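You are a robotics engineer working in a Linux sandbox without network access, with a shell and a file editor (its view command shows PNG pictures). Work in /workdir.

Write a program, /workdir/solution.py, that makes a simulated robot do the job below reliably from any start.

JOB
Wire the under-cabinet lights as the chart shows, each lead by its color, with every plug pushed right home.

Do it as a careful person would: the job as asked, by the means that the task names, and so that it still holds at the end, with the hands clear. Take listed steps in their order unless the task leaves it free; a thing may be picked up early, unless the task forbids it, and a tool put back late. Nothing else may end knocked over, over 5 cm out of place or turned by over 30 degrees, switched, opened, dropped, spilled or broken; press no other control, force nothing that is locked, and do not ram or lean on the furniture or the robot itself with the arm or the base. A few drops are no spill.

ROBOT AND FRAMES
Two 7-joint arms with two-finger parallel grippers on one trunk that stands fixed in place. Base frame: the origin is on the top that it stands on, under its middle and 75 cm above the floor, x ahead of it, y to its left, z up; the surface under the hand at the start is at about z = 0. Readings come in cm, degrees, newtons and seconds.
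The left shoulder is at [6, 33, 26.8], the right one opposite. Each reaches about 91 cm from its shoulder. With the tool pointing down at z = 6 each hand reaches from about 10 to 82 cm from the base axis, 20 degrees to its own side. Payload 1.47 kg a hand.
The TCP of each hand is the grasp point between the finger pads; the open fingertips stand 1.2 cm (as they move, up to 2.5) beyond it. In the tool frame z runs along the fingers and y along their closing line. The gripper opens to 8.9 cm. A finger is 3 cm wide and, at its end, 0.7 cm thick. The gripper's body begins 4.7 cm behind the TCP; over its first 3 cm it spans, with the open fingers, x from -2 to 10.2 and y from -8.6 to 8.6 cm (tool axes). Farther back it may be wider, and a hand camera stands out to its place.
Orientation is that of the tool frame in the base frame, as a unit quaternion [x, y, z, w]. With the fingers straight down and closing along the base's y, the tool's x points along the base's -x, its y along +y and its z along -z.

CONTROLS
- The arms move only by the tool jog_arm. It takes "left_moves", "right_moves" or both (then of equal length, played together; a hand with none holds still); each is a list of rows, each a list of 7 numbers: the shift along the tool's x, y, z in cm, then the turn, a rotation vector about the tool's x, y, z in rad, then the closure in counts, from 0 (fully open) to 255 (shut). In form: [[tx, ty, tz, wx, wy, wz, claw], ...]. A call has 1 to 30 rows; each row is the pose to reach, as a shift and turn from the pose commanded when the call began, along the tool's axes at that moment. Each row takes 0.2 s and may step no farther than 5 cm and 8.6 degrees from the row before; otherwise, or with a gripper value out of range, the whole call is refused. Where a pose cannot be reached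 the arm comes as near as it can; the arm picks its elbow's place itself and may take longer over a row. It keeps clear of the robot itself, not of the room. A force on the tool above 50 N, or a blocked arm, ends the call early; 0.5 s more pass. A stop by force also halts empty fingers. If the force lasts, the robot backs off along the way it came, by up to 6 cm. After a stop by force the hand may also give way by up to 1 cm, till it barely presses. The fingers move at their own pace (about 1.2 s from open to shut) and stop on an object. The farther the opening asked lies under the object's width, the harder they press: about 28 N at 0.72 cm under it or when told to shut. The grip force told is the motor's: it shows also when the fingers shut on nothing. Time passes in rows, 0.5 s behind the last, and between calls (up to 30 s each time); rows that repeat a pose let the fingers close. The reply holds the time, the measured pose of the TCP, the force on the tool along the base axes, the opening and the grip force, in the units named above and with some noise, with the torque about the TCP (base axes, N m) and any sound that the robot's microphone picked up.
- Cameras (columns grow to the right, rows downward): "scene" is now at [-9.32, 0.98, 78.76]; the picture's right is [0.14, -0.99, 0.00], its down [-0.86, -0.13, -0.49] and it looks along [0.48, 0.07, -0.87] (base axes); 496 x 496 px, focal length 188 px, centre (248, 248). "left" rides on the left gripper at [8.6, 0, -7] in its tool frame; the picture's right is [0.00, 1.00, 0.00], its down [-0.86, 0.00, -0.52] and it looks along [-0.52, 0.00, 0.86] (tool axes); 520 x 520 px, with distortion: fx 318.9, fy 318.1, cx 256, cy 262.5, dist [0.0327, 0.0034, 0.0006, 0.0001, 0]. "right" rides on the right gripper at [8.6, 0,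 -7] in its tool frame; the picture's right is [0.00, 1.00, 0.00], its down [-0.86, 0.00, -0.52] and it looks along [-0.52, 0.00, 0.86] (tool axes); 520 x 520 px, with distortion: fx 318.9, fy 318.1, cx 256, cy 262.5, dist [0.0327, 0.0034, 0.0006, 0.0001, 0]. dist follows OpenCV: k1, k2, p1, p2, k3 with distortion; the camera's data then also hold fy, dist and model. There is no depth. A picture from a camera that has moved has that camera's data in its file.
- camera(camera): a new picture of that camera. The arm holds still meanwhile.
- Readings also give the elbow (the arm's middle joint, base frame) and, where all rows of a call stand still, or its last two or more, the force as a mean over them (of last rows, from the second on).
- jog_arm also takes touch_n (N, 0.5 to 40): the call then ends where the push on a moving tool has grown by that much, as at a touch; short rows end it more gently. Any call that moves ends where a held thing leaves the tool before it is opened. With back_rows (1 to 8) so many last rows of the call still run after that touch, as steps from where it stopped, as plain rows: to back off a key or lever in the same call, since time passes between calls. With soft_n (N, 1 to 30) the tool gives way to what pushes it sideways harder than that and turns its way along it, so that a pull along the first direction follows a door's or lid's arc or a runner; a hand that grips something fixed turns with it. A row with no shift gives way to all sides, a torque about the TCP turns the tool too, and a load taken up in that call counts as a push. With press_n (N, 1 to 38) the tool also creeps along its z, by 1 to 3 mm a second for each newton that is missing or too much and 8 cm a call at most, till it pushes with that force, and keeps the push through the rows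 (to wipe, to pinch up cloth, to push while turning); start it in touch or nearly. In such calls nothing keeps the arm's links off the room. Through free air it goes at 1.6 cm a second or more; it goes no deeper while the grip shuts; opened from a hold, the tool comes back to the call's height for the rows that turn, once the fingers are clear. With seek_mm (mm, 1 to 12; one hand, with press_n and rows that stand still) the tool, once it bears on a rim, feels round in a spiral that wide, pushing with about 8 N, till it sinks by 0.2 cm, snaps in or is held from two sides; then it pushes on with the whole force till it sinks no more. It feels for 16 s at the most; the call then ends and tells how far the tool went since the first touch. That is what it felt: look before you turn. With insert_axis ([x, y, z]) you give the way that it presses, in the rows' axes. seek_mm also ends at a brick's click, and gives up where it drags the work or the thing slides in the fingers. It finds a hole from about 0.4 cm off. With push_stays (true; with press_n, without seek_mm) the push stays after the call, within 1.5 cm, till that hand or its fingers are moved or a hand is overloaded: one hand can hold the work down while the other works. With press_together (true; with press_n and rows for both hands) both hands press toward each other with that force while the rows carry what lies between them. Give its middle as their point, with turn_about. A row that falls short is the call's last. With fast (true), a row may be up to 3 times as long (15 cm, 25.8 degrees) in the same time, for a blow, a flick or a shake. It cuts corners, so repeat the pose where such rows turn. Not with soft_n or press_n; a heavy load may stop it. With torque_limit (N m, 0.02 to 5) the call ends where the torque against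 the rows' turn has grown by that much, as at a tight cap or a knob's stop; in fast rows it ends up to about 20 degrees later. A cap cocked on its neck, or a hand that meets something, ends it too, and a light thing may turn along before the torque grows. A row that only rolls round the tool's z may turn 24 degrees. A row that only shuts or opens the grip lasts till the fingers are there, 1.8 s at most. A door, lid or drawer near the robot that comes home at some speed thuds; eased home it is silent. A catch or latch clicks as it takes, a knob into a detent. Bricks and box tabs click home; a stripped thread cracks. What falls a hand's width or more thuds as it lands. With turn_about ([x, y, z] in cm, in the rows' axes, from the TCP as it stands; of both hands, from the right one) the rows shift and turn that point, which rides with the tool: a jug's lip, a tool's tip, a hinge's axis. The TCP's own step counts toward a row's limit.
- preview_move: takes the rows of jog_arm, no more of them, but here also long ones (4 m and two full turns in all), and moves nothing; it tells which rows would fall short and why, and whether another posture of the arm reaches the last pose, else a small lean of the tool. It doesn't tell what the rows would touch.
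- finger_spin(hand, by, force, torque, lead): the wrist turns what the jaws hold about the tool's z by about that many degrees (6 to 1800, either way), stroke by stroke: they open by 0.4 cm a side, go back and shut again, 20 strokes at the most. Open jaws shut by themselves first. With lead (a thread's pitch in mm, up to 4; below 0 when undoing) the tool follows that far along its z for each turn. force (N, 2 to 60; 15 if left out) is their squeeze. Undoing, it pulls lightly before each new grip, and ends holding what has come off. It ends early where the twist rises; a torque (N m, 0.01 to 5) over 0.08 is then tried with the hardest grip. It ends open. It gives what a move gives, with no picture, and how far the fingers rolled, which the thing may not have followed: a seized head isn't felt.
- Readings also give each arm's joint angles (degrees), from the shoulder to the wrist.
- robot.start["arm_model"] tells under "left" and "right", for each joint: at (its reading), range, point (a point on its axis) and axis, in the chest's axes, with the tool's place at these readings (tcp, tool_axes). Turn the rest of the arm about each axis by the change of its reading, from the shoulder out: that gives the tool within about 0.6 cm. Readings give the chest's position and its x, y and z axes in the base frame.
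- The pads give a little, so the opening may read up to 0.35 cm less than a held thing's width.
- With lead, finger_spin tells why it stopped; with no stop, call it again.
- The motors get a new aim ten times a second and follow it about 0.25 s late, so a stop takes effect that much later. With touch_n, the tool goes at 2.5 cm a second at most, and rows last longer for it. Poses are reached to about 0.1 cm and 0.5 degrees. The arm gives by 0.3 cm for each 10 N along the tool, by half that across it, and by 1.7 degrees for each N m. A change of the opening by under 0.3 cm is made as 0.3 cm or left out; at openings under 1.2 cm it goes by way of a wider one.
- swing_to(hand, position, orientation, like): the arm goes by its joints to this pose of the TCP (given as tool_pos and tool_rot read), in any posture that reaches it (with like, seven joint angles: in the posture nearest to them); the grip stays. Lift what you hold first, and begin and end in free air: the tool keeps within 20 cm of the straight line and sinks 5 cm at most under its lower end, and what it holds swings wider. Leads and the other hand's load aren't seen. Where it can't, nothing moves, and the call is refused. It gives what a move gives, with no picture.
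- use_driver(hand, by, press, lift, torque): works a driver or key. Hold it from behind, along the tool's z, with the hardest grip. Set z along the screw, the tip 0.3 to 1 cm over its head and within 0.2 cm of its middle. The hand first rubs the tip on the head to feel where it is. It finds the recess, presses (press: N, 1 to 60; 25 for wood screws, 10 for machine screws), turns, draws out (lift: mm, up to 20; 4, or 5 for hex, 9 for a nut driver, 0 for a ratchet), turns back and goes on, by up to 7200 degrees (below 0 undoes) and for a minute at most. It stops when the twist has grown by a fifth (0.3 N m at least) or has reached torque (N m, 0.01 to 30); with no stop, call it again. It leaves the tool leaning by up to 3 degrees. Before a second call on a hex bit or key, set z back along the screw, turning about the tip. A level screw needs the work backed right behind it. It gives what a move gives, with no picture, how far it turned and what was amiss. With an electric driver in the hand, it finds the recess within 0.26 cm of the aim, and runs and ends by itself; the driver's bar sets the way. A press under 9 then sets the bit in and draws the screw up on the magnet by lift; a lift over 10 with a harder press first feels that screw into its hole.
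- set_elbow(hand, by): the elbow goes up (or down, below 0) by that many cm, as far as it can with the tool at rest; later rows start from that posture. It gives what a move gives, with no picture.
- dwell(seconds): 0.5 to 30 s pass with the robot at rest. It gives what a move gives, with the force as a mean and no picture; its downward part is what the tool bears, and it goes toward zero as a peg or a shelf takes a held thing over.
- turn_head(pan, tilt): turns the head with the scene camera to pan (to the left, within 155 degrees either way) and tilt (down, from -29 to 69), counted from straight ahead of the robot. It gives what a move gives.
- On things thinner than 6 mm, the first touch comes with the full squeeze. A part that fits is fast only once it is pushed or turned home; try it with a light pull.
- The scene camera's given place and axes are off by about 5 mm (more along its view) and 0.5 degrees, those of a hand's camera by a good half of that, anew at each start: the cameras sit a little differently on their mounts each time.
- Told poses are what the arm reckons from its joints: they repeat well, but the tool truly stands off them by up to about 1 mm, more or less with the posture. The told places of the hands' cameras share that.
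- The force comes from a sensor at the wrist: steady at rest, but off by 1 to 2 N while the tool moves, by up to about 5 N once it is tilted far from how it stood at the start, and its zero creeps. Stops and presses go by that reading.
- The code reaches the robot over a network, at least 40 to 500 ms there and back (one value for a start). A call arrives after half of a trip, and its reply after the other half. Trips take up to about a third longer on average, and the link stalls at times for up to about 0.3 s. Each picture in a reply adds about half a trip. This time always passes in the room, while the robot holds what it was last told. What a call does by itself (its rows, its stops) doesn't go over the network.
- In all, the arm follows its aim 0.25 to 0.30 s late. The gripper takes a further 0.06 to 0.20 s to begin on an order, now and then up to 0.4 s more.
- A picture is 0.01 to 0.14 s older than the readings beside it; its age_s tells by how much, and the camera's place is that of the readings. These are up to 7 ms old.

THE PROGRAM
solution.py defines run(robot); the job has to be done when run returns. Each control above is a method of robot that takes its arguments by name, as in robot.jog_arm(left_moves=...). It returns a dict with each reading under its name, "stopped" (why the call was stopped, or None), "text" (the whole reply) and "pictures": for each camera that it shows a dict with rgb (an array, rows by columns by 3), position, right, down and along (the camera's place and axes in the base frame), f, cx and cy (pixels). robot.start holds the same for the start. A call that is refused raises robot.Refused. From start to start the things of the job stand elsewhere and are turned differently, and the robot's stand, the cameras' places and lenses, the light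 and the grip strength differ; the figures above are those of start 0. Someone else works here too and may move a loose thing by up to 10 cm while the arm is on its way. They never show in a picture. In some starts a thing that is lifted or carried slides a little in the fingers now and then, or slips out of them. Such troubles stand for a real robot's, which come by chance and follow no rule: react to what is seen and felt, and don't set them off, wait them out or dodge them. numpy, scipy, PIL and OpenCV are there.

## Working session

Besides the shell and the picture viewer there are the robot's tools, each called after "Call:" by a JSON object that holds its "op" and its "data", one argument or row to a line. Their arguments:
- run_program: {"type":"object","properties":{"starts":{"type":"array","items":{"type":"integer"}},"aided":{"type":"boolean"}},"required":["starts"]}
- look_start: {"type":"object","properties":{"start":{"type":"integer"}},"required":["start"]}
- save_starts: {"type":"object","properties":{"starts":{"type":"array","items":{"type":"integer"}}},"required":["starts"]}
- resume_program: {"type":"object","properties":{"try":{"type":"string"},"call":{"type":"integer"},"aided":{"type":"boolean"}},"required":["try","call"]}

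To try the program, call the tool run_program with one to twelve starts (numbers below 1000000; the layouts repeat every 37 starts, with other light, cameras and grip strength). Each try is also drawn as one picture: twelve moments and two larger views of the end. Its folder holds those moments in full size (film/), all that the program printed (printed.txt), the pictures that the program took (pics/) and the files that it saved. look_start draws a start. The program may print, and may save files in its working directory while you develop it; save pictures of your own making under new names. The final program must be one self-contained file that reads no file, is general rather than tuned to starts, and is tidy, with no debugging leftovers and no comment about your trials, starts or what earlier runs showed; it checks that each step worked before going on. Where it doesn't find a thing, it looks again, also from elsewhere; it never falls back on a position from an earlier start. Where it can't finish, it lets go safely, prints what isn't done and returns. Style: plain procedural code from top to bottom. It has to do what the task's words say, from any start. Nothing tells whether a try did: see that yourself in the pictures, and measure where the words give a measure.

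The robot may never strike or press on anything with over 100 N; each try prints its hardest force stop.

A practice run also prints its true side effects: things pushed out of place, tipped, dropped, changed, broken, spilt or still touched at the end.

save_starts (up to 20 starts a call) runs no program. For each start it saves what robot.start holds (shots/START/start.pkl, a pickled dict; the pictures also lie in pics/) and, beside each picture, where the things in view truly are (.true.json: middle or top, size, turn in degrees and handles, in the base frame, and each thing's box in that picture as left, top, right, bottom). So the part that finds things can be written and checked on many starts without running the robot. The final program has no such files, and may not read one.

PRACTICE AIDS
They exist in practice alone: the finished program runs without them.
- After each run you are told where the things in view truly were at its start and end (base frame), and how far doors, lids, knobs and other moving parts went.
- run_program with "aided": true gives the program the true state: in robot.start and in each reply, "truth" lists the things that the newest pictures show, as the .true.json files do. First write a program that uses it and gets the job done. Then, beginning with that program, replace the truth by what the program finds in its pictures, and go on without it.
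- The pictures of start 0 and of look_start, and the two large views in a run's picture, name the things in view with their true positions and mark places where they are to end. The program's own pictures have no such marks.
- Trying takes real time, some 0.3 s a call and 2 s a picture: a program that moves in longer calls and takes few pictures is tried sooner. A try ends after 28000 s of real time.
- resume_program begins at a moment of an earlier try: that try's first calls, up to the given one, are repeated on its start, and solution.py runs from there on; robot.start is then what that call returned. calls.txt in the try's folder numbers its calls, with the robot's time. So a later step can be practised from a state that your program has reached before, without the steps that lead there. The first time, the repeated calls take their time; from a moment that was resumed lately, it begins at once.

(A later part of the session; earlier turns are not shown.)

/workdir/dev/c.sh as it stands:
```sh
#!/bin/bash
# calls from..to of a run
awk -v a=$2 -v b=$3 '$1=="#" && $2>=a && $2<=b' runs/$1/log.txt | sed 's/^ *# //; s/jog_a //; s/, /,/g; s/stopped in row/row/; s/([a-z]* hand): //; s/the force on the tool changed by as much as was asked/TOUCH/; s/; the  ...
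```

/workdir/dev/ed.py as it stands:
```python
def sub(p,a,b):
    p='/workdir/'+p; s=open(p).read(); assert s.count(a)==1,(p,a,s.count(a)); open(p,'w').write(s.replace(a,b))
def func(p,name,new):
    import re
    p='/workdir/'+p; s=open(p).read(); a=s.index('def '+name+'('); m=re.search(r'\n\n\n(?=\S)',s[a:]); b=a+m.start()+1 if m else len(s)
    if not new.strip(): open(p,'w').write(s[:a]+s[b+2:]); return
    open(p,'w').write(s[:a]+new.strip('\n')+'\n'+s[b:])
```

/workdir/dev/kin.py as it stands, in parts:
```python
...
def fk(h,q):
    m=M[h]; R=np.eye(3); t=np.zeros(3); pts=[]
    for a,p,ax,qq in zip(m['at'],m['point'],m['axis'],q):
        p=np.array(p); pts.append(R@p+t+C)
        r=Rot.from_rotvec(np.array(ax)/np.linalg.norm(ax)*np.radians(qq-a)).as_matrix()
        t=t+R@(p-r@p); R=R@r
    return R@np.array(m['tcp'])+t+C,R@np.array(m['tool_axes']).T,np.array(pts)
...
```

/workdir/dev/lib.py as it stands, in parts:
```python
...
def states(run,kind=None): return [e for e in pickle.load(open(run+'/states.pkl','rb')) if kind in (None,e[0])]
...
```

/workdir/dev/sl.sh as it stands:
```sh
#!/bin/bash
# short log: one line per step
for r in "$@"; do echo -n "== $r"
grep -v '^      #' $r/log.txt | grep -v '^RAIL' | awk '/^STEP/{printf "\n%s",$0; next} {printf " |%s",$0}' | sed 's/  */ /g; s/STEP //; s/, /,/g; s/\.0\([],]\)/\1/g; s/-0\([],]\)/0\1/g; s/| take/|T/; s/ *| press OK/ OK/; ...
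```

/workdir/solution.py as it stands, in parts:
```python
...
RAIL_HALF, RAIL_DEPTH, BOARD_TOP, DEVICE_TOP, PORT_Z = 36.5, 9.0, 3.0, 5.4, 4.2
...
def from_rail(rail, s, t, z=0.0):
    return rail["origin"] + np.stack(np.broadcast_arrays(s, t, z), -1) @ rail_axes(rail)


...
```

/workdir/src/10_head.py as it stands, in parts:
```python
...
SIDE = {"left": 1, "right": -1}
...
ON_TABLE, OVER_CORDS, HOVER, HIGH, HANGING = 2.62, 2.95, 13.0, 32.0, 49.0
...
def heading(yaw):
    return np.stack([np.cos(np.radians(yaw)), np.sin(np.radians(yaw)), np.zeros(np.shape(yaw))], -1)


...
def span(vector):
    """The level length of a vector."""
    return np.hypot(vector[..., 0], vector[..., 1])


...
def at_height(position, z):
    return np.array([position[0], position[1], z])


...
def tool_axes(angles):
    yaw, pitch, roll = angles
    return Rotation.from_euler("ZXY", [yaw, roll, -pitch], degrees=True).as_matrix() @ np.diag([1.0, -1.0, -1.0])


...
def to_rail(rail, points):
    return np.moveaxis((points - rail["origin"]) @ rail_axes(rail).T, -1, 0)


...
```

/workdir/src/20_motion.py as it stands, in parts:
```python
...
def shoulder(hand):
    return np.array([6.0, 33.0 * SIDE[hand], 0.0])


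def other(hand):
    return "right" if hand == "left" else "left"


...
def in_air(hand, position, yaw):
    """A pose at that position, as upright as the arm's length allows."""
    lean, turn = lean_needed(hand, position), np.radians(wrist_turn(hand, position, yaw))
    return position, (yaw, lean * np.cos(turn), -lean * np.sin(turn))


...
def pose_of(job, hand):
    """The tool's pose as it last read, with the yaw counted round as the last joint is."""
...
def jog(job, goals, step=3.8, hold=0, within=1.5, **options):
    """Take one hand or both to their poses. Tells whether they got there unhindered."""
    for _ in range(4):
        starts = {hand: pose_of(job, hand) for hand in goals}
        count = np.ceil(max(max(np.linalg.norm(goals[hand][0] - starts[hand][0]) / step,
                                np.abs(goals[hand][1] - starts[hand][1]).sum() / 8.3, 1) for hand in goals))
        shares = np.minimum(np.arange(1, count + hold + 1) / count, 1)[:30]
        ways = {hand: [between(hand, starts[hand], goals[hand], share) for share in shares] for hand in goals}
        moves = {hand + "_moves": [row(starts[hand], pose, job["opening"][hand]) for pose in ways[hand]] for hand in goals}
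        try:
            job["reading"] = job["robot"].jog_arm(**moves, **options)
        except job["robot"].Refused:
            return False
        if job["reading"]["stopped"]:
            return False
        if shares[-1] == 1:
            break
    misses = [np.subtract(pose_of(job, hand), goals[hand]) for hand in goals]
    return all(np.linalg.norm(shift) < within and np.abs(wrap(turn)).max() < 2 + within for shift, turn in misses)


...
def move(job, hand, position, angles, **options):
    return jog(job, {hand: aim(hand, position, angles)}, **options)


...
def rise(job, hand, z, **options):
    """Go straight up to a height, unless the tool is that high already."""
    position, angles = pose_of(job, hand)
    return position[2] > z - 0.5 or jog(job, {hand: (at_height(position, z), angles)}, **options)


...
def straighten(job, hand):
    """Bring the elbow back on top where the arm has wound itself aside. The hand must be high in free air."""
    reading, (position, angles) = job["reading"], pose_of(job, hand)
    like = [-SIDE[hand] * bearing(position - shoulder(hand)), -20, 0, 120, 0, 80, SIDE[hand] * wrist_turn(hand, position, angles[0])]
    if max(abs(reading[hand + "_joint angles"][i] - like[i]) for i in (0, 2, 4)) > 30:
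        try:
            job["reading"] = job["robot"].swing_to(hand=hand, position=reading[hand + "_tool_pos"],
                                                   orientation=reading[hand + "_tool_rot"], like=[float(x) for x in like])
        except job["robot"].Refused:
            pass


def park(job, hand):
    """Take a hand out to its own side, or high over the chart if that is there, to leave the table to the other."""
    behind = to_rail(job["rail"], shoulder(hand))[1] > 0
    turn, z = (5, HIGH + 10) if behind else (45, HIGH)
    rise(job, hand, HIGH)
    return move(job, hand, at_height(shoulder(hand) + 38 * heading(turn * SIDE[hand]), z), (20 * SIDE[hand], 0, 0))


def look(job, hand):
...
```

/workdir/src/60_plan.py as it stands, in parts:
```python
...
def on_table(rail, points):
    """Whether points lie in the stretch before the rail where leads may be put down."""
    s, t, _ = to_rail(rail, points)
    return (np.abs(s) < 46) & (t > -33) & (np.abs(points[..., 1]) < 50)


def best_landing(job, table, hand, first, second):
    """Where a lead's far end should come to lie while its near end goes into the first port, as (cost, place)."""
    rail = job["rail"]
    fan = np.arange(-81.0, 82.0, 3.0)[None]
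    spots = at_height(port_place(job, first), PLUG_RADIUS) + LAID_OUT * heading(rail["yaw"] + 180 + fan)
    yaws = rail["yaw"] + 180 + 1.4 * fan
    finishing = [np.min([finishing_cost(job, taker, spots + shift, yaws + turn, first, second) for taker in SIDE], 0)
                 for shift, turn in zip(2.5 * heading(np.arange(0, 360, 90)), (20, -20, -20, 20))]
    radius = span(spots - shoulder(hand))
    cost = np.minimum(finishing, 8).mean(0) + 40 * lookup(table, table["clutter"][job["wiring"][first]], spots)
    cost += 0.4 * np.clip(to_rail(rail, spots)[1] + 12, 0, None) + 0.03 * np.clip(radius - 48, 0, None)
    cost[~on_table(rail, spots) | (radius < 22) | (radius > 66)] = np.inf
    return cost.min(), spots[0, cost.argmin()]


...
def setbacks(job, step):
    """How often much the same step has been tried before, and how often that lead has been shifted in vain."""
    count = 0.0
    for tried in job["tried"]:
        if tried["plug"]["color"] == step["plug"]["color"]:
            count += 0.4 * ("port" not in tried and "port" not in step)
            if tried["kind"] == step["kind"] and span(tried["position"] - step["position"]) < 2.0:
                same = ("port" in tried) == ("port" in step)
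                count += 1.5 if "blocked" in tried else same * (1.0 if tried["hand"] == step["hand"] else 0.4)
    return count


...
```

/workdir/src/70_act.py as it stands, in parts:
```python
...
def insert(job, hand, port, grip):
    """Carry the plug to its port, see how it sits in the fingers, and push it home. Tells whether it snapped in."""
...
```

```bash
cd /workdir && python - <<'E'
exec(open('dev/lib.py').read())
for run in sorted(glob.glob('runs/01[4567]_*')):
    seen=[]
    for e in states(run):
        T=e[4] if e[0]=='survey' else e[5] if e[0]=='closer' else None
        for t in T or []:
            if 'chart' in t['name']:
                v=(t['centre'],t.get('yaw',t.get('turn')))
                if not seen or seen[-1][1]!=v: seen.append((e[1],v))
    if seen: print(run,seen)
for f in glob.glob('shots/23/pics/*.true.json')+glob.glob('shots/20/pics/*.true.json'):
    print(f,[ (t['centre']) for t in json.load(open(f))['things'] if 'chart' in t['name']])
s=pickle.load(open('shots/23/start.pkl','rb')); print(s.keys())
E
ls runs/015_start23 runs/015_start23/film; grep -i chart runs/015_start23/*.txt | cut -c1-300 | head
```

```text
runs/014_start13 [(26, ([62.2, -18.6, 13.3], -92.0))]
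runs/014_start16 [(41, ([64.0, -2.1, 13.3], -91.0))]
runs/014_start20 [(14, ([58.4, -28.4, 13.3], 179.0))]
runs/014_start25 [(47, ([62.8, -8.3, 13.3], -89.0))]
runs/014_start3 [(33, ([62.6, -5.8, 13.3], -91.0))]
runs/014_start9 [(37, ([62.5, 15.4, 13.3], -89.0))]
runs/015_start2 [(30, ([63.9, 2.8, 13.3], -92.0))]
runs/015_start20 [(14, ([58.4, -28.4, 13.3], 179.0))]
runs/015_start23 [(27, ([60.0, -27.3, 13.3], -179.0))]
runs/015_start5 [(49, ([63.1, -3.6, 13.3], -92.0))]
runs/015_start6 [(33, ([61.5, -7.1, 13.3], -90.0))]
runs/016_start10 [(25, ([61.7, -9.4, 13.3], -90.0))]
runs/016_start11 [(31, ([63.6, -0.6, 13.3], -87.0))]
runs/016_start14 [(20, ([63.3, -1.6, 13.3], -91.0))]
runs/016_start18 [(38, ([62.7, -8.3, 13.3], -93.0))]
runs/016_start19 [(46, ([62.9, -4.3, 13.3], -95.0))]
runs/016_start21 [(23, ([64.2, 0.9, 13.3], -92.0))]
runs/016_start22 [(70, ([63.1, -11.5, 13.3], -88.0))]
runs/017_start28 [(21, ([63.8, 9.1, 13.3], -92.0))]
runs/017_start29 [(43, ([62.0, -10.9, 13.3], -90.0))]
runs/017_start30 [(42, ([62.0, 6.7, 13.3], -92.0))]
runs/017_start33 [(23, ([64.9, 1.0, 13.3], -90.0))]
runs/017_start34 [(28, ([62.6, -6.7, 13.3], -89.0))]
runs/017_start36 [(71, ([64.5, -4.4, 13.3], -89.0))]
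runs/017_start57 [(14, ([58.4, -28.4, 13.3], 179.0))]
runs/017_start60 [(91, ([60.0, -27.3, 13.3], -179.0))]
runs/017_start94 [(14, ([58.4, -28.4, 13.3], 179.0))]
shots/23/pics/000_scene.true.json []
shots/23/pics/000_right.true.json []
shots/23/pics/000_left.true.json []
shots/20/pics/000_scene.true.json []
shots/20/pics/000_right.true.json []
shots/20/pics/000_left.true.json []
dict_keys(['stopped', 'text', 'clock', 'left_tool_pos', 'left_tool_rot', 'left_wrist_force', 'left_wrist_torque', 'left_grip_width', 'left_finger_force', 'left_joint angles', 'left_elbow', 'right_tool_pos', 'right_tool_rot', 'right_wrist_force', 'right_wrist_torque', 'right_grip_width', 'right_finger_force', 'right_joint angles', 'right_elbow', 'chest position', 'chest axes', 'head pan, tilt', 'pictures', 'arm_model'])
runs/015_start23:
calls.txt
film
film.png
log.txt
pics
printed.txt
solution.py
states.pkl
tools.pkl

runs/015_start23/film:
00_0s.png
01_41s.png
02_113s.png
03_186s.png
04_272s.png
05_392s.png
06_608s.png
07_846s.png
08_1057s.png
09_1239s.png
10_1541s.png
11_1718s.png
runs/015_start23/printed.txt:All twelve plugs are home as the chart shows.
```

View /workdir/runs/015_start23/film.png

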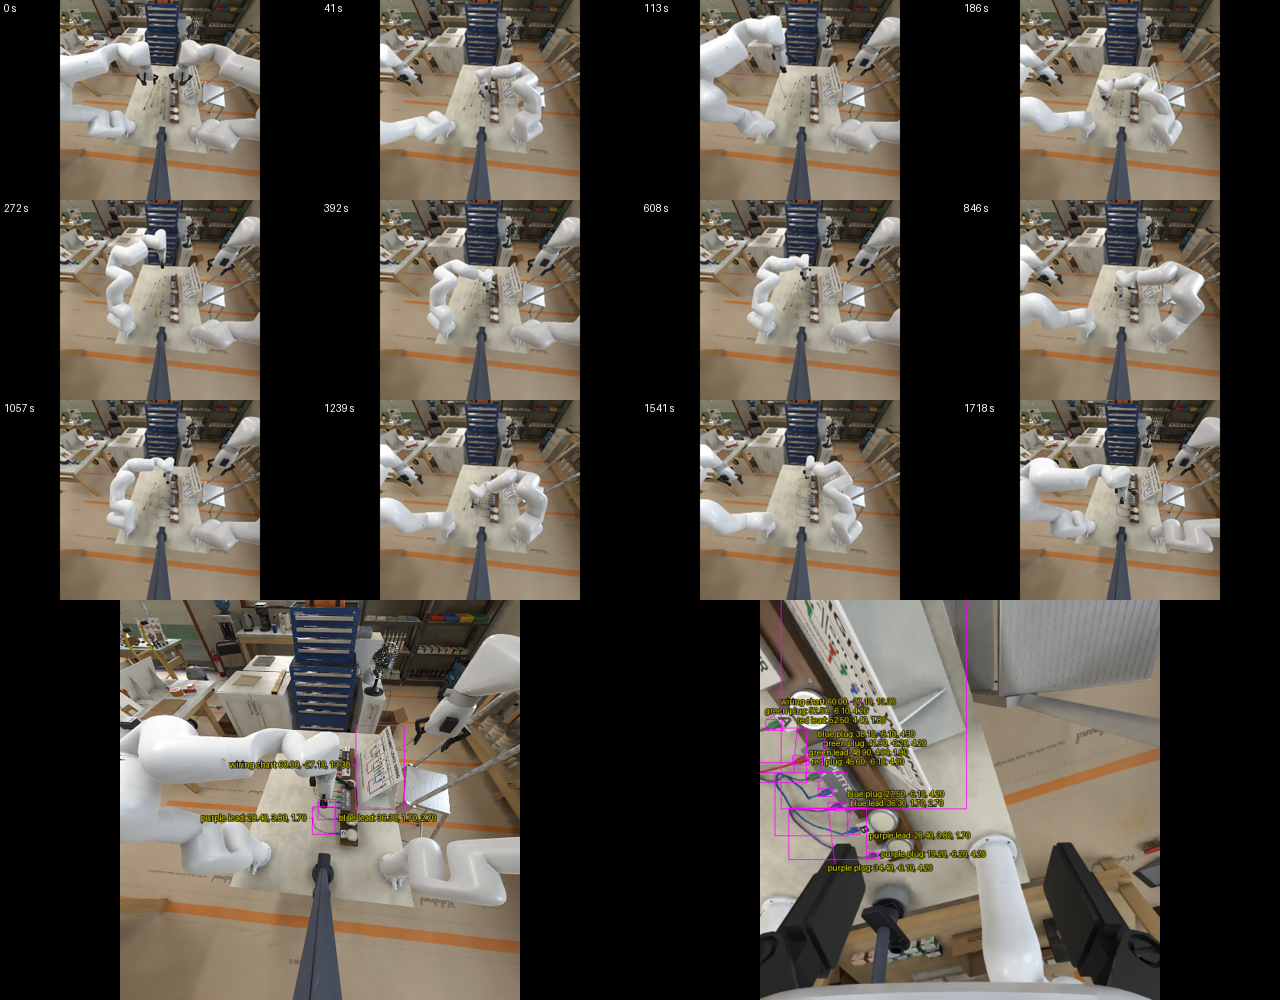

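```bash
cd /workdir && cat dev/kin.py; bash dev/c.sh 015_start23 505 552 j | cut -c1-170; python - <<'E'
exec(open('dev/lib.py').read())
for e in states('runs/015_start23'):
    T=e[4] if e[0]=='survey' else e[5] if e[0]=='closer' else None
    for t in T or []:
        if 'chart' in t['name']: last=t; print(e[1],t['centre'],end='; ')
print(last)
E
```

```text
import pickle,numpy as np
from scipy.spatial.transform import Rotation as Rot
from scipy.optimize import least_squares
st=pickle.load(open('shots/20/start.pkl','rb')); M=st['arm_model']; C=np.array(st['chest position'])
def down(yaw=0,pitch=0,roll=0):
    return Rot.from_euler('ZYX',[yaw,-pitch,roll],degrees=True).as_matrix()@np.diag([-1.,1,-1])
def fk(h,q):
    m=M[h]; R=np.eye(3); t=np.zeros(3); pts=[]
    for a,p,ax,qq in zip(m['at'],m['point'],m['axis'],q):
        p=np.array(p); pts.append(R@p+t+C)
        r=Rot.from_rotvec(np.array(ax)/np.linalg.norm(ax)*np.radians(qq-a)).as_matrix()
        t=t+R@(p-r@p); R=R@r
    return R@np.array(m['tcp'])+t+C,R@np.array(m['tool_axes']).T,np.array(pts)
def ik(h,p,R,q0,ew=0):
    lo,hi=np.array(M[h]['range']).T
    def f(q):
        a,b,P=fk(h,q); return np.r_[a-p,30*Rot.from_matrix(b@R.T).as_rotvec(),ew*(P[3,2]-70)]
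    s=least_squares(f,np.clip(q0,lo+3,hi-3),bounds=(lo+2,hi-2)); return s.x,np.linalg.norm(s.fun[:6])
def chartd(P):
    pts=np.vstack([np.linspace(P[i],P[i+1],10) for i in range(1,6)])
    ridge=np.array([[x,-30,26.5] for x in np.linspace(22,80,60)])
    return np.linalg.norm(pts[:,None]-ridge,axis=2).min()
if __name__=='__main__':
  np.set_printoptions(precision=0,suppress=True,linewidth=150)
  for h,q0 in(('right',[20,50,0,60,0,60,-70]),('left',[30,50,0,60,0,60,120])):
    for x in (84,75,68,60,40,20):
        for roll in range(0,61,5):
            R=down(-90,0,roll); p=np.array([x,-8.5+1.0,4.2])-R@[-0,0,2.]
            q,e=ik(h,p,R,q0,.002)
            if e<.05:
                P=fk(h,q)[2]; print(h,x,roll,q,P[3],P[4],round(chartd(P),1)); 
                if x>70:
                    R=down(-90,0,roll+10); q,e=ik(h,np.array([x,-8.5+1.0,4.2])-R@[-0,0,2.],R,q,.002);P=fk(h,q)[2]; print('  +10',q,P[3],P[4],round(chartd(P),1))
                break
        else: print(h,x,'no',e)
505 picture 111 right
506 1503.8 l [32.76,59.83,31.91] F [-0.3,0.1,0.9] w 8.88 J [-3,-24,-34,121,-14,80,-12]   
507 1510.7 r [34.23,16.1,14.15] F [0.1,-0.6,0.2] w 2.4 J [40,25,23,101,-11,57,-91]   
508 1512.3 r [34.31,16.43,13.48] F [0.3,-0.4,-0.1] w 2.4 J [39,26,24,100,-13,56,-98]   
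509 picture 112 right
510 1514.3 r [34.21,16.66,9.0] F [0.9,-0.5,0.7] w 2.4 J [40,30,23,102,-15,50,-97]   
511 1517.0 r [34.19,16.65,4.48] F [0.1,-0.3,0.6] w 2.4 J [41,35,22,103,-17,45,-95] {'touch_n': 6}  
512 1519.3 r [34.18,16.52,2.62] F [0.5,-0.5,0.2] w 2.4 J [41,37,21,104,-18,43,-94] {'touch_n': 3.5}  
513 1521.2 r [34.17,16.53,2.63] F [0.3,-0.6,0.3] w 1.24 J [42,37,21,103,-19,44,-94]   
514 1525.0 r [34.14,16.51,9.97] F [0.5,-0.5,-0.2] w 1.24 J [41,29,23,102,-14,52,-97] {'touch_n': 6}  
515 1541.5 r [69.11,-0.64,12.57] F [0.2,-0.3,0.7] w 1.24 J [43,48,-24,71,21,53,83] {'touch_n': 7}  
516 1543.9 r [72.51,-2.47,12.9] F [0.3,-0.1,0.1] w 1.24 J [42,55,-30,60,22,58,107] {'touch_n': 7}  
517 picture 113 right
518 1548.1 r [73.98,-2.48,6.11] F [0.3,0.0,0.0] w 1.24 J [40,63,-28,57,23,53,107] {'touch_n': 6}  
519 picture 114 right
520 1550.1 r [74.13,-3.62,6.15] F [0.3,0.2,-0.1] w 1.24 J [39,62,-27,58,23,53,105]   
521 1551.9 r [74.01,-4.49,6.15] F [1.6,0.9,-0.2] w 1.24 J [39,60,-27,61,23,52,104] {'touch_n': 5} row 5 TOUCH 
522 1555.4 r [73.89,-5.56,6.25] F [0.4,1.3,0.9] w 1.2 J [39,56,-25,70,26,44,99] {'press_n': 22} row 10 it sank and bears again,or is held from two sides ['heard: snap']
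523 1557.4 r [73.89,-5.56,6.24] F [0.3,0.2,0.6] w 2.4 J [39,56,-25,70,25,44,99]   
524 1558.8 r [72.12,-5.61,12.77] F [-0.1,-0.1,1.2] w 2.4 J [42,47,-28,75,23,48,100]   
525 1560.5 r [72.2,-5.66,26.1] F [0.1,-0.2,0.5] w 2.4 J [40,42,-29,60,19,67,103]   
526 1565.2 l [65.47,4.34,31.85] F [-0.2,0.1,0.3] w 8.88 J [27,31,-2,62,1,77,-65]   
526 1565.2 r [31.04,1.64,31.95] F [0.4,-0.3,0.2] w 8.88 J [78,-11,-21,113,-4,78,148]   
527 picture 115 left
528 picture 116 right
529 1570.1 r [43.92,-36.42,41.88] F [0.4,-0.3,0.3] w 8.88 J [80,-40,-52,100,-32,105,46]   
530 1572.4 l [70.89,3.0,16.01] F [-0.4,0.6,0.7] w 8.88 J [27,47,-3,62,3,62,-67]   
531 picture 117 left
532 1574.1 r [43.81,-36.34,41.97] F [0.4,-0.5,-0.1] w 8.88 J [80,-40,-52,100,-32,106,46]   
533 1576.2 l [59.05,2.06,15.98] F [-0.3,-0.1,0.4] w 8.88 J [32,31,-2,85,1,63,-61]   
534 picture 118 left
535 1577.9 r [43.82,-36.35,41.93] F [0.4,-0.3,0.1] w 8.88 J [80,-40,-52,100,-32,105,46]   
536 1580.2 l [42.12,2.1,15.97] F [-0.3,0.0,0.3] w 8.88 J [38,6,2,122,0,53,-49]   
537 picture 119 left
538 1581.9 r [43.81,-36.43,42.01] F [0.0,-0.9,0.2] w 8.88 J [80,-41,-52,100,-32,105,47]   
539 1584.1 l [27.06,1.87,15.92] F [-0.1,0.1,0.1] w 8.88 J [49,-13,7,142,2,50,-35]   
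540 picture 120 left
541 1586.7 l [27.11,1.84,32.01] F [-0.5,-0.2,0.5] w 8.88 J [48,-20,6,122,2,78,-36]   
542 1591.5 l [32.89,59.89,32.03] F [-0.5,-0.2,0.4] w 8.88 J [1,-26,-37,121,-16,80,-10]   
543 1596.0 r [72.49,-5.12,12.83] F [0.3,-0.5,0.6] w 2.4 J [175,-61,-124,63,-57,68,137]   
544 1597.9 r [72.49,-5.12,12.82] F [0.4,-0.4,0.7] w 2.4 J [175,-61,-124,63,-57,68,137]   
545 1601.9 r [74.23,-6.36,10.41] F [0.8,0.2,0.6] w 2.4 J [174,-66,-121,62,-65,68,139] {'touch_n': 5} row 11 the arm was blocked (forearm on something outside) 
546 1602.9 r [73.49,-6.32,12.86] F [0.6,-0.3,0.4] w 2.4 J [173,-64,-120,63,-64,69,139]   
547 1604.9 l [32.79,59.99,32.0] F [-0.8,0.0,0.6] w 8.88 J [1,-25,-38,120,-15,80,-11]   
548 1606.4 r [63.49,-5.14,13.03] F [0.6,-0.6,0.0] w 2.4 J [166,-59,-113,76,-54,78,142]   
549 1607.5 r [63.49,-5.1,13.02] F [0.6,-0.3,-0.4] w 2.4 J [167,-60,-113,75,-54,79,142]   
550 1611.3 r [63.47,-5.05,6.1] F [0.3,-0.5,0.1] w 2.4 J [167,-64,-117,79,-58,72,144] {'touch_n': 5}  
551 1613.3 r [63.48,-5.08,6.22] F [0.6,-0.4,0.3] w 1.24 J [167,-64,-117,78,-58,72,144]   
552 1617.2 r [63.46,-5.09,6.25] F [1.3,1.3,0.2] w 1.24 J [166,-64,-116,79,-58,71,143] {'touch_n': 22} row 15 TOUCH 
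27 [60.0, -27.3, 13.3]; 43 [60.0, -27.3, 13.3]; 46 [60.0, -27.3, 13.3]; 49 [60.0, -27.3, 13.3]; 68 [60.0, -27.3, 13.3]; 103 [60.0, -27.3, 13.3]; {'name': 'wiring chart', 'centre': [60.0, -27.3, 13.3], 'size': [42.0, 19.3, 26.5], 'yaw': -179.0, 'tilt': 0, 'foot_top_z': [0.0, 26.5]}
```

```bash
cd /workdir && cat > dev/swivel.py <<'E'
import sys,re,glob
exec(open('dev/kin.py').read().split("if __name__")[0])
def swivel(P):
    s,e,w=P[1],P[3],P[5]; a=(w-s)/np.linalg.norm(w-s); up=np.array([0,0,1.])-a*a[2]; up/=np.linalg.norm(up); o=e-s
    return np.degrees(np.arctan2(o@np.cross(up,a),o@up))
for run in sys.argv[1:]:
    L=open(run+'/log.txt').read().split('\n'); side='-9' in [l for l in L if l.startswith('RAIL')][-1].split(']')[1][:5] or '-8' in [l for l in L if l.startswith('RAIL')][-1].split(']')[1][:5]
    R=[]
    for l in L:
        m=re.match(r' +# (\d+) \S+ (\S+) ([lr]) (\[.*?\]) F .* J (\[.*?\])',l)
        if m:
            h={'l':'left','r':'right'}[m[3]]; q=eval(m[5]); p=eval(m[4]); P=fk(h,q)[2]
            pts=np.vstack([np.linspace(P[i],P[i+1],12) for i in range(1,6)]+[np.linspace(P[6],p,12)])
            ridge=np.array([[x,-33,26.5] for x in np.linspace(37,81,45)])
            R.append((int(m[1]),m[3]=='r',p[2],swivel(P),np.linalg.norm(pts[:,None]-ridge,axis=2).min(),abs(q[0]),m[2]=='swing'))
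    R=np.array(R); low=R[R[:,2]<15]; i=np.abs(low[:,3]).argmax(); j=R[:,4].argmin()
    print(run[5:].ljust(13),'max swivel low %4d at %d %s'%(low[i,3],low[i,0],'lr'[int(low[i,1])]),'p90 %d'%np.percentile(np.abs(low[:,3]),90),'any %d'%np.abs(R[:,3]).max(),'J1max %d'%R[:,5].max(),'swings %d'%R[:,6].sum(),*(['chart %.0f at %d'%(R[j,4],R[j,0])] if side else []), 'BLOCKED'*any('blocked' in l for l in L))
E
python dev/swivel.py runs/01[567]_*; python -c "
import pickle; print(pickle.load(open('shots/20/start.pkl','rb'))['arm_model']['right']['range'])"; grep -l set_e runs/*/calls.txt | head -3
```

```text
015_start1    max swivel low   31 at 417 r p90 17 any 40 J1max 60 swings 2 
015_start2    max swivel low   34 at 8 l p90 15 any 56 J1max 144 swings 3 
015_start20   max swivel low   42 at 357 r p90 19 any 167 J1max 117 swings 6 chart 16 at 462 
015_start23   max swivel low  -54 at 549 r p90 24 any 174 J1max 175 swings 6 chart 10 at 553 BLOCKED
015_start4    max swivel low  -35 at 278 l p90 20 any 41 J1max 62 swings 2 
015_start5    max swivel low   30 at 378 r p90 20 any 53 J1max 100 swings 4 
015_start6    max swivel low  -17 at 283 r p90 10 any 33 J1max 58 swings 3 
015_start7    max swivel low   33 at 155 r p90 12 any 43 J1max 77 swings 2 
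016_start10   max swivel low   28 at 77 r p90 15 any 38 J1max 68 swings 3 
016_start11   max swivel low   37 at 109 r p90 21 any 163 J1max 62 swings 3 
016_start12   max swivel low  -26 at 283 r p90 16 any 47 J1max 65 swings 2 
016_start14   max swivel low  -27 at 261 l p90 14 any 38 J1max 80 swings 1 
016_start15   max swivel low   40 at 394 r p90 8 any 40 J1max 66 swings 2 
016_start17   max swivel low  -34 at 48 l p90 23 any 38 J1max 81 swings 1 
016_start18   max swivel low  -28 at 308 l p90 16 any 49 J1max 86 swings 2 
016_start19   max swivel low  -34 at 260 l p90 14 any 64 J1max 74 swings 3 
016_start21   max swivel low   34 at 164 l p90 22 any 47 J1max 75 swings 4 
016_start22   max swivel low   27 at 148 l p90 18 any 36 J1max 75 swings 4 
016_start24   max swivel low  -20 at 126 r p90 17 any 42 J1max 64 swings 1 
016_start26   max swivel low  -20 at 84 r p90 12 any 52 J1max 61 swings 3 
017_start27   max swivel low   35 at 7 l p90 22 any 59 J1max 142 swings 3 
017_start28   max swivel low  -31 at 58 r p90 17 any 32 J1max 61 swings 1 
017_start29   max swivel low  -28 at 183 r p90 21 any 157 J1max 66 swings 3 
017_start30   max swivel low  -42 at 378 l p90 12 any 172 J1max 66 swings 1 
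017_start32   max swivel low   33 at 143 l p90 16 any 68 J1max 94 swings 3 
017_start33   max swivel low   32 at 247 l p90 18 any 32 J1max 64 swings 2 
017_start34   max swivel low  -39 at 261 l p90 25 any 43 J1max 74 swings 0 
017_start35   max swivel low  -37 at 51 l p90 19 any 64 J1max 96 swings 3 
017_start36   max swivel low   31 at 227 l p90 22 any 148 J1max 65 swings 4 
017_start57   max swivel low  168 at 372 r p90 21 any 175 J1max 112 swings 5 chart 14 at 1 
017_start60   max swivel low   39 at 544 r p90 22 any 174 J1max 170 swings 5 chart 16 at 317 
017_start94   max swivel low   43 at 424 r p90 22 any 158 J1max 157 swings 3 chart 16 at 277 
[[-175.0, 175.0], [-116.0, 118.0], [-175.0, 175.0], [-3.0, 181.0], [-175.0, 175.0], [-95.0, 178.0], [-175.0, 175.0]]
```

```bash
cd /workdir && bash dev/sl.sh runs/017_start57 | sed -n '16,20p' | cut -c1-160;  bash dev/c.sh 017_start57 352 384 j | grep -v picture | sed 's/ F \[[^]]*\]//' | cut -c1-130; echo; bash dev/c.sh 017_start60 526 546 j | grep ' r ' | sed 's/ F \[[^]]*\]//' | cut -c1-130; cat runs/*/log.txt | grep -c 'REFUSED.*swing'; cat runs/01[567]*/log.txt | grep 'REFUSED' | cut -c1-200 | head -5
```

```text
318 p72 yellow side l [66,4] -9 -> 2 L[43,21] |T 2.6 OK | @ [2,0] 43
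342 p77 yellow side r [46,21] 175 -> 0 |T 2.62 | down [50,18]
362 p80 yellow side r [50,17] 180 -> 0 |T 2.64 | down [45,21]
382 p83 yellow side r [45,20] 148 -> [49,19] |T 2.7 
398 p86 yellow side r [49,19] 150 -> [43,21] |T 2.64 
352 993.9 r [56.01,13.68,10.53] w 1.23 J [38,73,18,21,-10,94,-50] {'touch_n': 7}  ['right hand out of reach,approached as far as t
353 995.4 r [56.84,13.03,10.66] w 1.23 J [37,73,15,21,-7,94,-45] {'touch_n': 7}  ['right hand out of reach,approached as far as th
354 999.5 r [50.04,17.66,10.05] w 1.21 J [36,50,22,67,-18,66,-120] {'touch_n': 7}  
355 1003.1 r [50.02,17.58,2.74] w 1.21 J [36,56,21,70,-20,58,-119] {'touch_n': 4}  
356 1004.8 r [50.01,17.57,2.7] w 2.4 J [36,56,21,70,-20,58,-119]   
357 1006.9 r [50.02,17.57,12.96] w 2.4 J [35,48,23,65,-18,70,-120]   
358 1008.6 r [49.97,17.61,26.0] w 2.4 J [40,50,23,41,-17,92,-123]   
359 1015.3 l [62.48,9.37,32.09] w 8.89 J [25,20,-2,79,0,72,-57]   
359 1015.3 r [32.77,3.1,31.4] w 8.89 J [45,-6,8,109,1,76,118]   
360 1017.0 l [65.56,4.4,32.02] w 8.89 J [25,31,1,62,0,77,-64]   
360 1017.0 r [31.05,1.58,32.04] w 8.89 J [43,-10,10,112,2,78,143]   
363 1022.2 l [32.94,59.91,32.11] w 8.89 J [-6,-23,-32,121,-12,80,-14]   
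364 1029.1 r [47.97,16.0,15.25] w 2.35 J [35,41,22,74,-15,68,-98]   
365 1030.8 r [49.7,17.38,13.47] w 2.35 J [34,48,25,67,-19,70,-121]   
367 1032.2 r [49.96,17.47,9.05] w 2.35 J [34,51,24,68,-20,65,-121]   
368 1034.7 r [49.86,17.58,4.51] w 2.35 J [34,54,23,70,-22,60,-120] {'touch_n': 6}  
369 1037.6 r [49.98,17.64,2.67] w 2.35 J [35,56,22,70,-22,59,-119] {'touch_n': 3.5}  
370 1039.5 r [49.97,17.64,2.65] w 1.23 J [35,56,22,70,-22,59,-119]   
371 1043.1 r [49.95,17.61,9.99] w 1.23 J [34,50,24,67,-21,66,-120] {'touch_n': 6}  
372 1047.4 r [56.96,12.57,10.43] w 1.23 J [39,73,12,21,-8,94,-70] {'touch_n': 7}  ['right hand out of reach,approached as far as t
373 1048.3 r [57.18,12.19,10.39] w 1.23 J [38,72,12,22,-8,94,-67] {'touch_n': 7}  ['right hand out of reach,approached as far as t
374 1054.9 r [45.1,20.68,10.06] w 1.23 J [39,48,24,71,-19,64,-116] {'touch_n': 7}  
375 1058.4 r [45.09,20.57,2.77] w 1.23 J [40,54,20,74,-20,56,-115] {'touch_n': 4}  
376 1059.9 r [45.09,20.56,2.77] w 2.4 J [40,54,20,74,-20,56,-115]   
377 1061.2 r [45.0,20.53,12.95] w 2.4 J [40,46,23,69,-17,68,-116]   
378 1062.8 r [45.04,20.56,26.14] w 2.4 J [43,46,24,48,-16,89,-119]   
379 1069.7 l [62.62,9.4,31.8] w 8.89 J [24,20,-1,78,-1,73,-57]   
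379 1069.7 r [32.38,3.28,31.47] w 8.89 J [47,-6,7,109,1,77,118]   
380 1071.3 l [65.51,4.45,31.93] w 8.89 J [25,31,1,62,-1,77,-64]   
380 1071.3 r [31.09,1.57,32.0] w 8.89 J [45,-10,8,113,2,77,143]   
383 1076.9 l [32.94,59.85,31.89] w 8.89 J [-7,-23,-32,121,-12,79,-14]   
384 1083.5 r [44.72,19.96,13.36] w 2.35 J [40,44,22,71,-16,68,-85]   

528 1735.1 r [43.69,-36.29,42.1] w 8.9 J [64,-30,-47,101,-22,99,37]   
531 1739.4 r [43.92,-36.25,41.99] w 8.9 J [64,-30,-48,101,-22,99,37]   
534 1743.5 r [43.91,-36.37,42.06] w 8.9 J [64,-29,-48,100,-22,100,36]   
537 1748.0 r [43.8,-36.27,42.06] w 8.9 J [64,-30,-48,101,-21,100,37]   
542 1760.9 r [72.7,-5.22,12.77] w 2.37 J [50,58,-47,64,39,61,97]   
543 1762.1 r [72.41,-4.98,12.82] w 2.37 J [51,58,-47,65,39,60,97]   
544 1765.9 r [74.01,-5.02,6.08] w 2.37 J [47,65,-44,61,41,55,97] {'touch_n': 5}  
545 1768.1 r [74.05,-5.03,6.12] w 1.25 J [47,65,-44,61,41,55,97]   
546 1773.1 r [73.92,-5.11,6.2] w 1.25 J [47,63,-42,64,42,53,94] {'touch_n': 22} row 20 TOUCH 
0
```

```bash
cd /workdir && for a in "015_start20 374 382" "017_start57 221 228" "017_start57 443 451" "016_start11 191 198"; do echo "-- $a"; bash dev/c.sh $a j | grep -v picture | sed 's/ F \[[^]]*\]//' | cut -c1-190; done; python - <<'E'
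import sys,re,glob
sys.argv=['x']
exec(open('dev/swivel.py').read())
for run in ['015_start20','015_start23','017_start57','017_start60','017_start94']:
    R=[]
    for l in open('runs/'+run+'/log.txt'):
        m=re.match(r' +# (\d+) \S+ (\S+) r (\[.*?\]) F .* J (\[.*?\])',l)
        if m:
            q=eval(m[4]); p=eval(m[3]); P=fk('right',q)[2]
            if np.hypot(p[0]-6,p[1]+33)>48 and p[2]<20: R.append((round(swivel(P)),int(m[1])))
    print(run,sorted(R)[:12:2])
E
```

```text
-- 015_start20 374 382
374 1013.8 r [31.65,18.41,4.46] w 2.4 J [45,35,21,102,-17,46,-95] {'touch_n': 6}  
375 1015.8 r [31.81,18.38,2.65] w 2.4 J [45,38,21,102,-18,44,-95] {'touch_n': 3.5}  
376 1017.6 r [31.81,18.38,2.64] w 1.24 J [45,38,21,102,-18,44,-95]   
377 1021.2 r [31.82,18.37,10.03] w 1.24 J [43,30,24,100,-14,53,-97] {'touch_n': 6}  
378 1037.5 r [31.64,18.44,49.03] w 1.24 J [40,12,30,66,-8,84,-102] {'touch_n': 6}  
379 1039.7 r [32.32,17.16,48.95] w 1.24 J [65,36,15,23,-26,116,-51]   ['right hand out of reach,approached as far as the arm can: row 8 (row 8: the arm is stretched; short by 0.2 cm and 6.0 
380 1040.5 r [32.36,17.06,48.86] w 1.24 J [66,37,15,21,-26,117,-50]   ['right hand out of reach,approached as far as the arm can: row 1 (row 1: the arm is stretched; short by 0.2 cm and 7.0 
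381 1056.8 r [36.03,17.51,9.98] w 1.2 J [37,33,27,97,-18,54,-99] {'touch_n': 7}  
382 1060.3 r [36.08,17.48,2.78] w 1.2 J [38,40,24,98,-22,46,-97] {'touch_n': 4}  
-- 017_start57 221 228
221 584.2 r [47.93,3.27,2.57] w 2.44 J [32,33,9,108,-8,39,-105] {'touch_n': 3.5}  
222 586.1 r [47.95,3.27,2.57] w 1.21 J [32,33,9,108,-8,39,-105]   
223 589.8 r [47.92,3.3,10.06] w 1.21 J [31,25,11,107,-6,49,-106] {'touch_n': 6}  
224 606.0 r [47.89,3.4,49.0] w 1.21 J [29,11,15,64,-4,90,-108] {'touch_n': 6}  
225 608.1 r [45.91,5.86,48.79] w 1.21 J [49,36,5,21,-17,118,-64]   ['right hand out of reach,approached as far as the arm can: row 7 (row 7: the arm is stretched; short by 0.6 cm and 8.0 deg
226 609.0 r [45.79,5.9,48.8] w 1.21 J [49,36,5,22,-16,118,-63]   ['right hand out of reach,approached as far as the arm can: row 1 (row 1: the arm is stretched; short by 0.5 cm and 6.0 degre
227 626.1 r [59.21,2.46,9.95] w 1.21 J [25,41,13,80,-10,60,-112] {'touch_n': 7}  
228 630.0 r [59.25,2.49,2.85] w 1.21 J [25,47,12,82,-12,52,-111] {'touch_n': 4} row 13 TOUCH 
-- 017_start57 443 451
443 1237.3 r [31.7,18.26,4.52] w 2.4 J [44,35,21,103,-17,45,-95] {'touch_n': 6}  
444 1239.5 r [31.7,18.29,2.64] w 2.4 J [45,37,20,103,-18,43,-93] {'touch_n': 3.5}  
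445 1241.2 r [31.7,18.29,2.64] w 1.23 J [45,37,20,103,-18,43,-93]   
446 1244.8 r [31.69,18.29,10.0] w 1.23 J [43,30,24,102,-15,51,-96] {'touch_n': 6}  
447 1261.9 r [31.69,18.53,49.06] w 1.23 J [40,13,30,65,-8,85,-100] {'touch_n': 6}  
448 1264.0 r [32.6,17.62,48.92] w 1.23 J [66,38,15,19,-26,117,-57]   ['right hand out of reach,approached as far as the arm can: row 7 (row 7: the arm is stretched; short by 0.2 cm and 3.0 d
449 1264.9 r [32.49,17.57,48.84] w 1.23 J [66,38,15,20,-26,117,-56]   ['right hand out of reach,approached as far as the arm can: row 1 (row 1: the arm is stretched; short by 0.2 cm and 6.0 
450 1281.2 r [36.06,18.72,10.12] w 1.23 J [39,35,26,94,-18,55,-98] {'touch_n': 7}  
451 1285.2 r [35.98,18.78,2.89] w 1.23 J [40,42,24,95,-22,47,-96] {'touch_n': 4} row 13 TOUCH 
-- 016_start11 191 198
191 464.0 r [30.9,18.47,2.58] w 2.45 J [52,36,13,104,-11,42,-95] {'touch_n': 3.5}  
192 465.9 r [30.89,18.44,2.66] w 1.21 J [52,36,13,104,-11,42,-95]   
193 469.4 r [30.92,18.53,10.04] w 1.21 J [50,28,16,102,-9,51,-96] {'touch_n': 6}  
194 485.9 r [30.65,18.47,48.93] w 1.21 J [47,11,21,66,-5,85,-99] {'touch_n': 6}  
195 488.4 r [31.83,16.86,48.85] w 1.21 J [62,33,11,27,-14,115,-48]   ['right hand out of reach,approached as far as the arm can: row 9 (row 9: the arm is stretched; short by 0.2 cm and 6.0 d
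196 504.6 r [32.27,14.29,10.09] w 1.21 J [44,23,18,110,-9,48,-99] {'touch_n': 7}  
197 508.1 r [32.31,14.41,2.94] w 1.21 J [46,31,16,112,-13,38,-97] {'touch_n': 4}  
198 509.7 r [32.28,14.34,2.81] w 2.4 J [46,31,16,111,-13,39,-97]   
015_start20 [(-19, 88), (-19, 91), (-19, 435), (-18, 93), (-18, 98), (-18, 109)]
015_start23 [(-54, 549), (-53, 548), (-53, 551), (-53, 554), (-52, 546), (-47, 544)]
017_start57 [(-25, 345), (-25, 348), (-25, 350), (-22, 344), (-20, 506), (-20, 508)]
017_start60 [(-11, 511), (-10, 56), (-10, 59), (-10, 61), (-10, 512), (-9, 62)]
017_start94 [(-22, 256), (-22, 259), (-22, 261), (-17, 255), (-5, 104), (-5, 106)]
```

```bash
cd /workdir && python - <<'E'
import sys; sys.path.insert(0,'dev')
from ed import *
func('src/20_motion.py','between','''def leaning(angles):
    """Which way and how far the fingers lean, as a level vector in the base frame."""
    return angles[1] * heading(angles[0]) + angles[2] * heading(angles[0] + 90)


def between(hand, start, goal, share):
    """A pose on the straight way, bent round the shoulder where it would pass close under it."""
    position = start[0] + share * (goal[0] - start[0])
    outward = (position - shoulder(hand)) * [1, 1, 0]
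    least = min(span(start[0] - shoulder(hand)), span(goal[0] - shoulder(hand)), 32.0)
    yaw = start[1][0] + share * (goal[1][0] - start[1][0])
    lean = leaning(start[1]) + share * (leaning(goal[1]) - leaning(start[1]))
    return position + outward * max(least / span(outward) - 1, 0), (yaw, lean @ heading(yaw), lean @ heading(yaw + 90))


def rows_needed(start, goal, step):
    """How many rows a move takes, at so many cm a row and a turn that the controls allow."""
    tilt = max(span(leaning(start[1])), span(leaning(goal[1])))
    turn = abs(goal[1][0] - start[1][0]) * (1 + tilt / 120) + span(leaning(goal[1]) - leaning(start[1]))
    return np.ceil(max(np.linalg.norm(goal[0] - start[0]) / step, turn / 8.0, 1))
''')
sub('src/20_motion.py','''        count = np.ceil(max(max(np.linalg.norm(goals[hand][0] - starts[hand][0]) / step,
                                np.abs(goals[hand][1] - starts[hand][1]).sum() / 8.3, 1) for hand in goals))
''','''        count = max(rows_needed(starts[hand], goals[hand], step) for hand in goals)
''')
sub('src/20_motion.py','for i in (0, 2, 4)) > 30:','for i in (0, 2, 4)) > 20:')
func('src/20_motion.py','park','''def park(job, hand):
    """Take a hand out to its own side, or high over the chart if that is there, to leave the table to the other."""
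    behind = to_rail(job["rail"], shoulder(hand))[1] > 0
    turn, z = (5, HIGH + 10) if behind else (45, HIGH)
    rise(job, hand, HIGH)
    if move(job, hand, at_height(shoulder(hand) + 38 * heading(turn * SIDE[hand]), z), (20 * SIDE[hand], 0, 0)):
        straighten(job, hand)
''')
sub('src/60_plan.py','''    cost[~on_table(rail, spots) | (radius < 22)''','''    for tried in job["tried"]:
        if tried["kind"] == "seated" and tried["port"] == first:
            cost += 3 * (span(spots - tried["landing"]) < 6)
    cost[~on_table(rail, spots) | (radius < 22)''')
E
grep -n "park(" src/*.py; python - <<'E'
exec(open('/workdir/dev/lib.py').read())
rng=np.random.default_rng(0); worst=0
for k in range(1500):
    def pose():
        l=rng.choice([0,rng.uniform(0,50),45]); a=rng.choice([rng.uniform(0,360),0,90])
        return np.array([40.,0,30]), np.array([rng.uniform(-170,170)*rng.choice([1,.1,0]),l*np.cos(np.radians(a)),l*np.sin(np.radians(a))])
    a,b=pose(),pose(); n=int(rows_needed(a,b,3.8))
    R=Rotation.from_matrix([tool_axes(between('left',a,b,i/n)[1]) for i in range(n+1)])
    m=np.degrees((R[:-1].inv()*R[1:]).magnitude()).max()
    if m>worst: worst=m; print(round(m,2),a[1],b[1],n)
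E
```

```text
src/20_motion.py:140:def park(job, hand):
src/70_act.py:144:    park(job, other(hand))
src/80_main.py:9:        park(job, other(hand))
src/80_main.py:49:            park(job, other(hand))
src/80_main.py:91:        park(job, other(hand))
src/80_main.py:103:    park(job, other(hand))
5.89 [-164.381   30.798    8.109] [ 0.  0. 45.] 37
6.08 [12.152  0.     0.   ] [0. 0. 0.] 2
6.12 [ 0.     0.    49.042] [-6.452  0.     6.755] 7
6.96 [-0.  0. 45.] [-3.685 16.093  0.   ] 7
6.99 [-0.     0.    22.019] [  8.763  47.217 -15.689] 9
7.06 [0. 0. 0.] [ 0.    20.218 45.111] 7
7.5 [-0.  0.  0.] [-0. 45.  0.] 6
7.89 [-82.909   0.      0.   ] [161.681   0.      0.   ] 31
7.95 [ 0.  0. 45.] [-0. 45.  0.] 8
7.96 [-0.    39.778  0.   ] [-0.  0.  0.] 5
7.98 [-165.22   -0.     -0.  ] [146.169   0.      0.   ] 39
7.99 [-0. -0. -0.] [63.946  0.     0.   ] 8
```

```bash
cd /workdir && python - <<'E'
import sys; sys.path.insert(0,'dev')
from ed import *
func('src/20_motion.py','park','''def park(job, hand):
    """Take a hand out to its own side, or high over the chart if that is there, to leave the table to the other."""
    behind = to_rail(job["rail"], shoulder(hand))[1] > 0
    turn, z = (5, HIGH + 10) if behind else (45, HIGH)
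    rise(job, hand, HIGH)
    if move(job, hand, at_height(shoulder(hand) + 38 * heading(turn * SIDE[hand]), z), (20 * SIDE[hand], 0, 0)) and behind:
        straighten(job, hand)
''')
E
cat src/*.py dev/debug.py > solution.py && python -m py_compile solution.py; bash dev/c.sh 017_start57 1 30 j | grep -v picture | sed 's/ F \[[^]]*\]//' | cut -c1-130;  bash dev/sl.sh runs/017_start94 | sed -n '12,16p' | cut -c1-200; bash dev/c.sh 017_start94 275 294 j | sed 's/ F \[[^]]*\]//' | cut -c1-150
```

```text
1 1.4 r [41.72,-19.92,32.02] w 8.89 J [81,-32,-47,120,-23,83,-139]   
2 7.1 r [43.95,-36.31,41.95] w 8.89 J [32,-19,-29,102,-9,95,24]   
3 13.8 l [44.29,3.2,14.03] w 8.89 J [43,17,-17,111,32,68,49]   
4 16.6 l [46.44,-0.36,7.95] w 8.89 J [47,16,-10,131,80,23,70]   
6 19.4 l [38.51,-8.65,12.43] w 8.89 J [74,19,-24,112,10,51,135]   
8 22.1 l [41.25,-0.03,8.83] w 8.89 J [50,13,-16,129,52,43,64]   
10 24.2 l [30.5,4.84,13.18] w 8.89 J [51,-18,-7,157,26,29,112]   
12 27.2 l [51.51,-9.73,33.9] w 8.89 J [44,22,-6,73,14,76,126]   
14 31.9 l [32.89,59.94,32.14] w 8.89 J [28,-39,-53,119,-30,88,3]   
15 36.2 r [29.29,-0.46,7.85] w 8.89 J [65,26,-6,109,-7,80,-13]   
17 38.5 r [43.11,-1.97,9.03] w 8.89 J [50,37,-12,89,4,85,-8]   
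19 41.8 r [37.53,-8.54,12.43] w 8.89 J [49,-4,-11,140,-2,44,-51]   
21 44.4 r [34.76,0.01,8.88] w 8.89 J [64,20,-5,117,-23,66,-37]   
23 46.5 r [45.5,4.8,13.17] w 8.89 J [54,32,-7,88,-10,75,-38]   
25 49.0 r [51.39,-9.64,34.06] w 8.89 J [42,14,-11,81,-10,93,-58]   
27 58.1 l [65.55,4.34,31.88] w 8.89 J [48,36,-39,61,24,80,-75]   
27 58.1 r [31.02,1.56,31.97] w 8.89 J [53,-10,1,113,0,77,144]   
30 60.3 swing l [65.5,4.33,31.89] w 8.89 J [25,31,1,62,0,77,-64]   
229 p55 yellow side l [25,14] -173 -> 2 L[43,21] |T 2.62 OK | @ [1,0] 48 | MISSING 60
253 p60 yellow side r [45,20] -180 -> 0 |T 2.68 1.19 OK | MISSING 65
276 p65 red cord l [65,6] 356 -> [41,7] |T 2.64 0.22 
292 p68 red side l [61,7] -15 -> 6 L[70,21] |T 2.62 OK | MISSING 77
322 p77 red seated l [46,-5] -90 -> 6 L[68,22] | seated 6 | HEARD pop 328 OK | @ [0,0] 31
275 picture 64 left
276 picture 65 right
277 750.7 r [43.85,-36.21,41.89] w 8.89 J [82,-42,-52,100,-33,106,48]   
278 754.2 l [64.8,6.23,13.5] w 2.38 J [15,40,14,76,-10,65,26]   
279 picture 66 left
280 755.5 l [64.84,6.35,8.97] w 2.38 J [15,44,13,78,-10,60,26]   
281 757.9 l [64.74,6.34,4.39] w 2.38 J [16,47,12,80,-11,54,26] {'touch_n': 6}  
282 760.0 l [64.79,6.37,2.61] w 2.38 J [15,49,12,80,-11,52,26] {'touch_n': 3.5}  
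283 761.8 l [64.8,6.38,2.61] w 0.22 J [15,49,12,80,-11,52,26]   
284 766.2 l [64.77,6.36,9.93] w 0.22 J [15,42,13,78,-9,60,26] {'touch_n': 8}  
285 776.3 l [41.02,6.6,9.9] w 0.22 J [18,6,19,134,-3,41,35] {'touch_n': 7}  
286 780.0 l [41.09,6.61,3.3] w 0.22 J [20,15,17,135,-9,30,40] {'touch_n': 4} row 12 TOUCH 
287 781.7 l [41.02,6.56,3.3] w 2.41 J [20,15,17,135,-9,30,40]   
288 783.1 l [40.99,6.51,13.04] w 2.41 J [18,2,20,132,-1,46,34]   
289 784.7 l [41.04,6.63,25.89] w 2.41 J [17,-7,19,120,2,68,31]   
290 788.9 l [65.47,4.35,31.9] w 8.86 J [12,32,21,63,-12,77,-59]   
290 788.9 r [31.2,1.43,32.0] w 8.89 J [78,-11,-22,113,-4,78,147]   
291 picture 67 left
292 picture 68 right
293 794.0 r [43.91,-36.27,41.91] w 8.89 J [82,-42,-52,100,-33,106,48]   
294 797.2 l [61.16,6.57,13.52] w 2.41 J [19,33,8,88,-5,60,13]   
```

```bash
cd /workdir && python - <<'E'
import sys; sys.path.insert(0,'dev')
from ed import *
func('src/20_motion.py','park','''def park(job, hand):
    """Take a hand out to its own side, or high over the chart if that is there."""
    behind = to_rail(job["rail"], shoulder(hand))[1] > 0
    turn, z = (5, HIGH + 10) if behind else (45, HIGH)
    rise(job, hand, HIGH)
    if move(job, hand, at_height(shoulder(hand) + 38 * heading(turn * SIDE[hand]), z), (20 * SIDE[hand], 0, 0)) and behind:
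        straighten(job, hand)


def make_way(job, hand):
    """Leave the table to one hand: the other parks, and this one comes forward if it is over the chart."""
    park(job, other(hand))
    s, t, _ = to_rail(job["rail"], pose_of(job, hand)[0])
    if t > RAIL_DEPTH and move(job, hand, *in_air(hand, from_rail(job["rail"], s, -5.0, HIGH + 2), job["rail"]["yaw"])):
        straighten(job, hand)
''')
E
sed -i 's/park(job, other(hand))/make_way(job, hand)/' src/70_act.py src/80_main.py; grep -n "make_way\|park(" src/*.py; cat src/*.py dev/debug.py > solution.py && python -m py_compile solution.py
```

```text
src/20_motion.py:140:def park(job, hand):
src/20_motion.py:149:def make_way(job, hand):
src/20_motion.py:151:    park(job, other(hand))
src/70_act.py:144:    make_way(job, hand)
src/80_main.py:9:        make_way(job, hand)
src/80_main.py:49:            make_way(job, hand)
src/80_main.py:91:        make_way(job, hand)
src/80_main.py:103:    make_way(job, hand)
```

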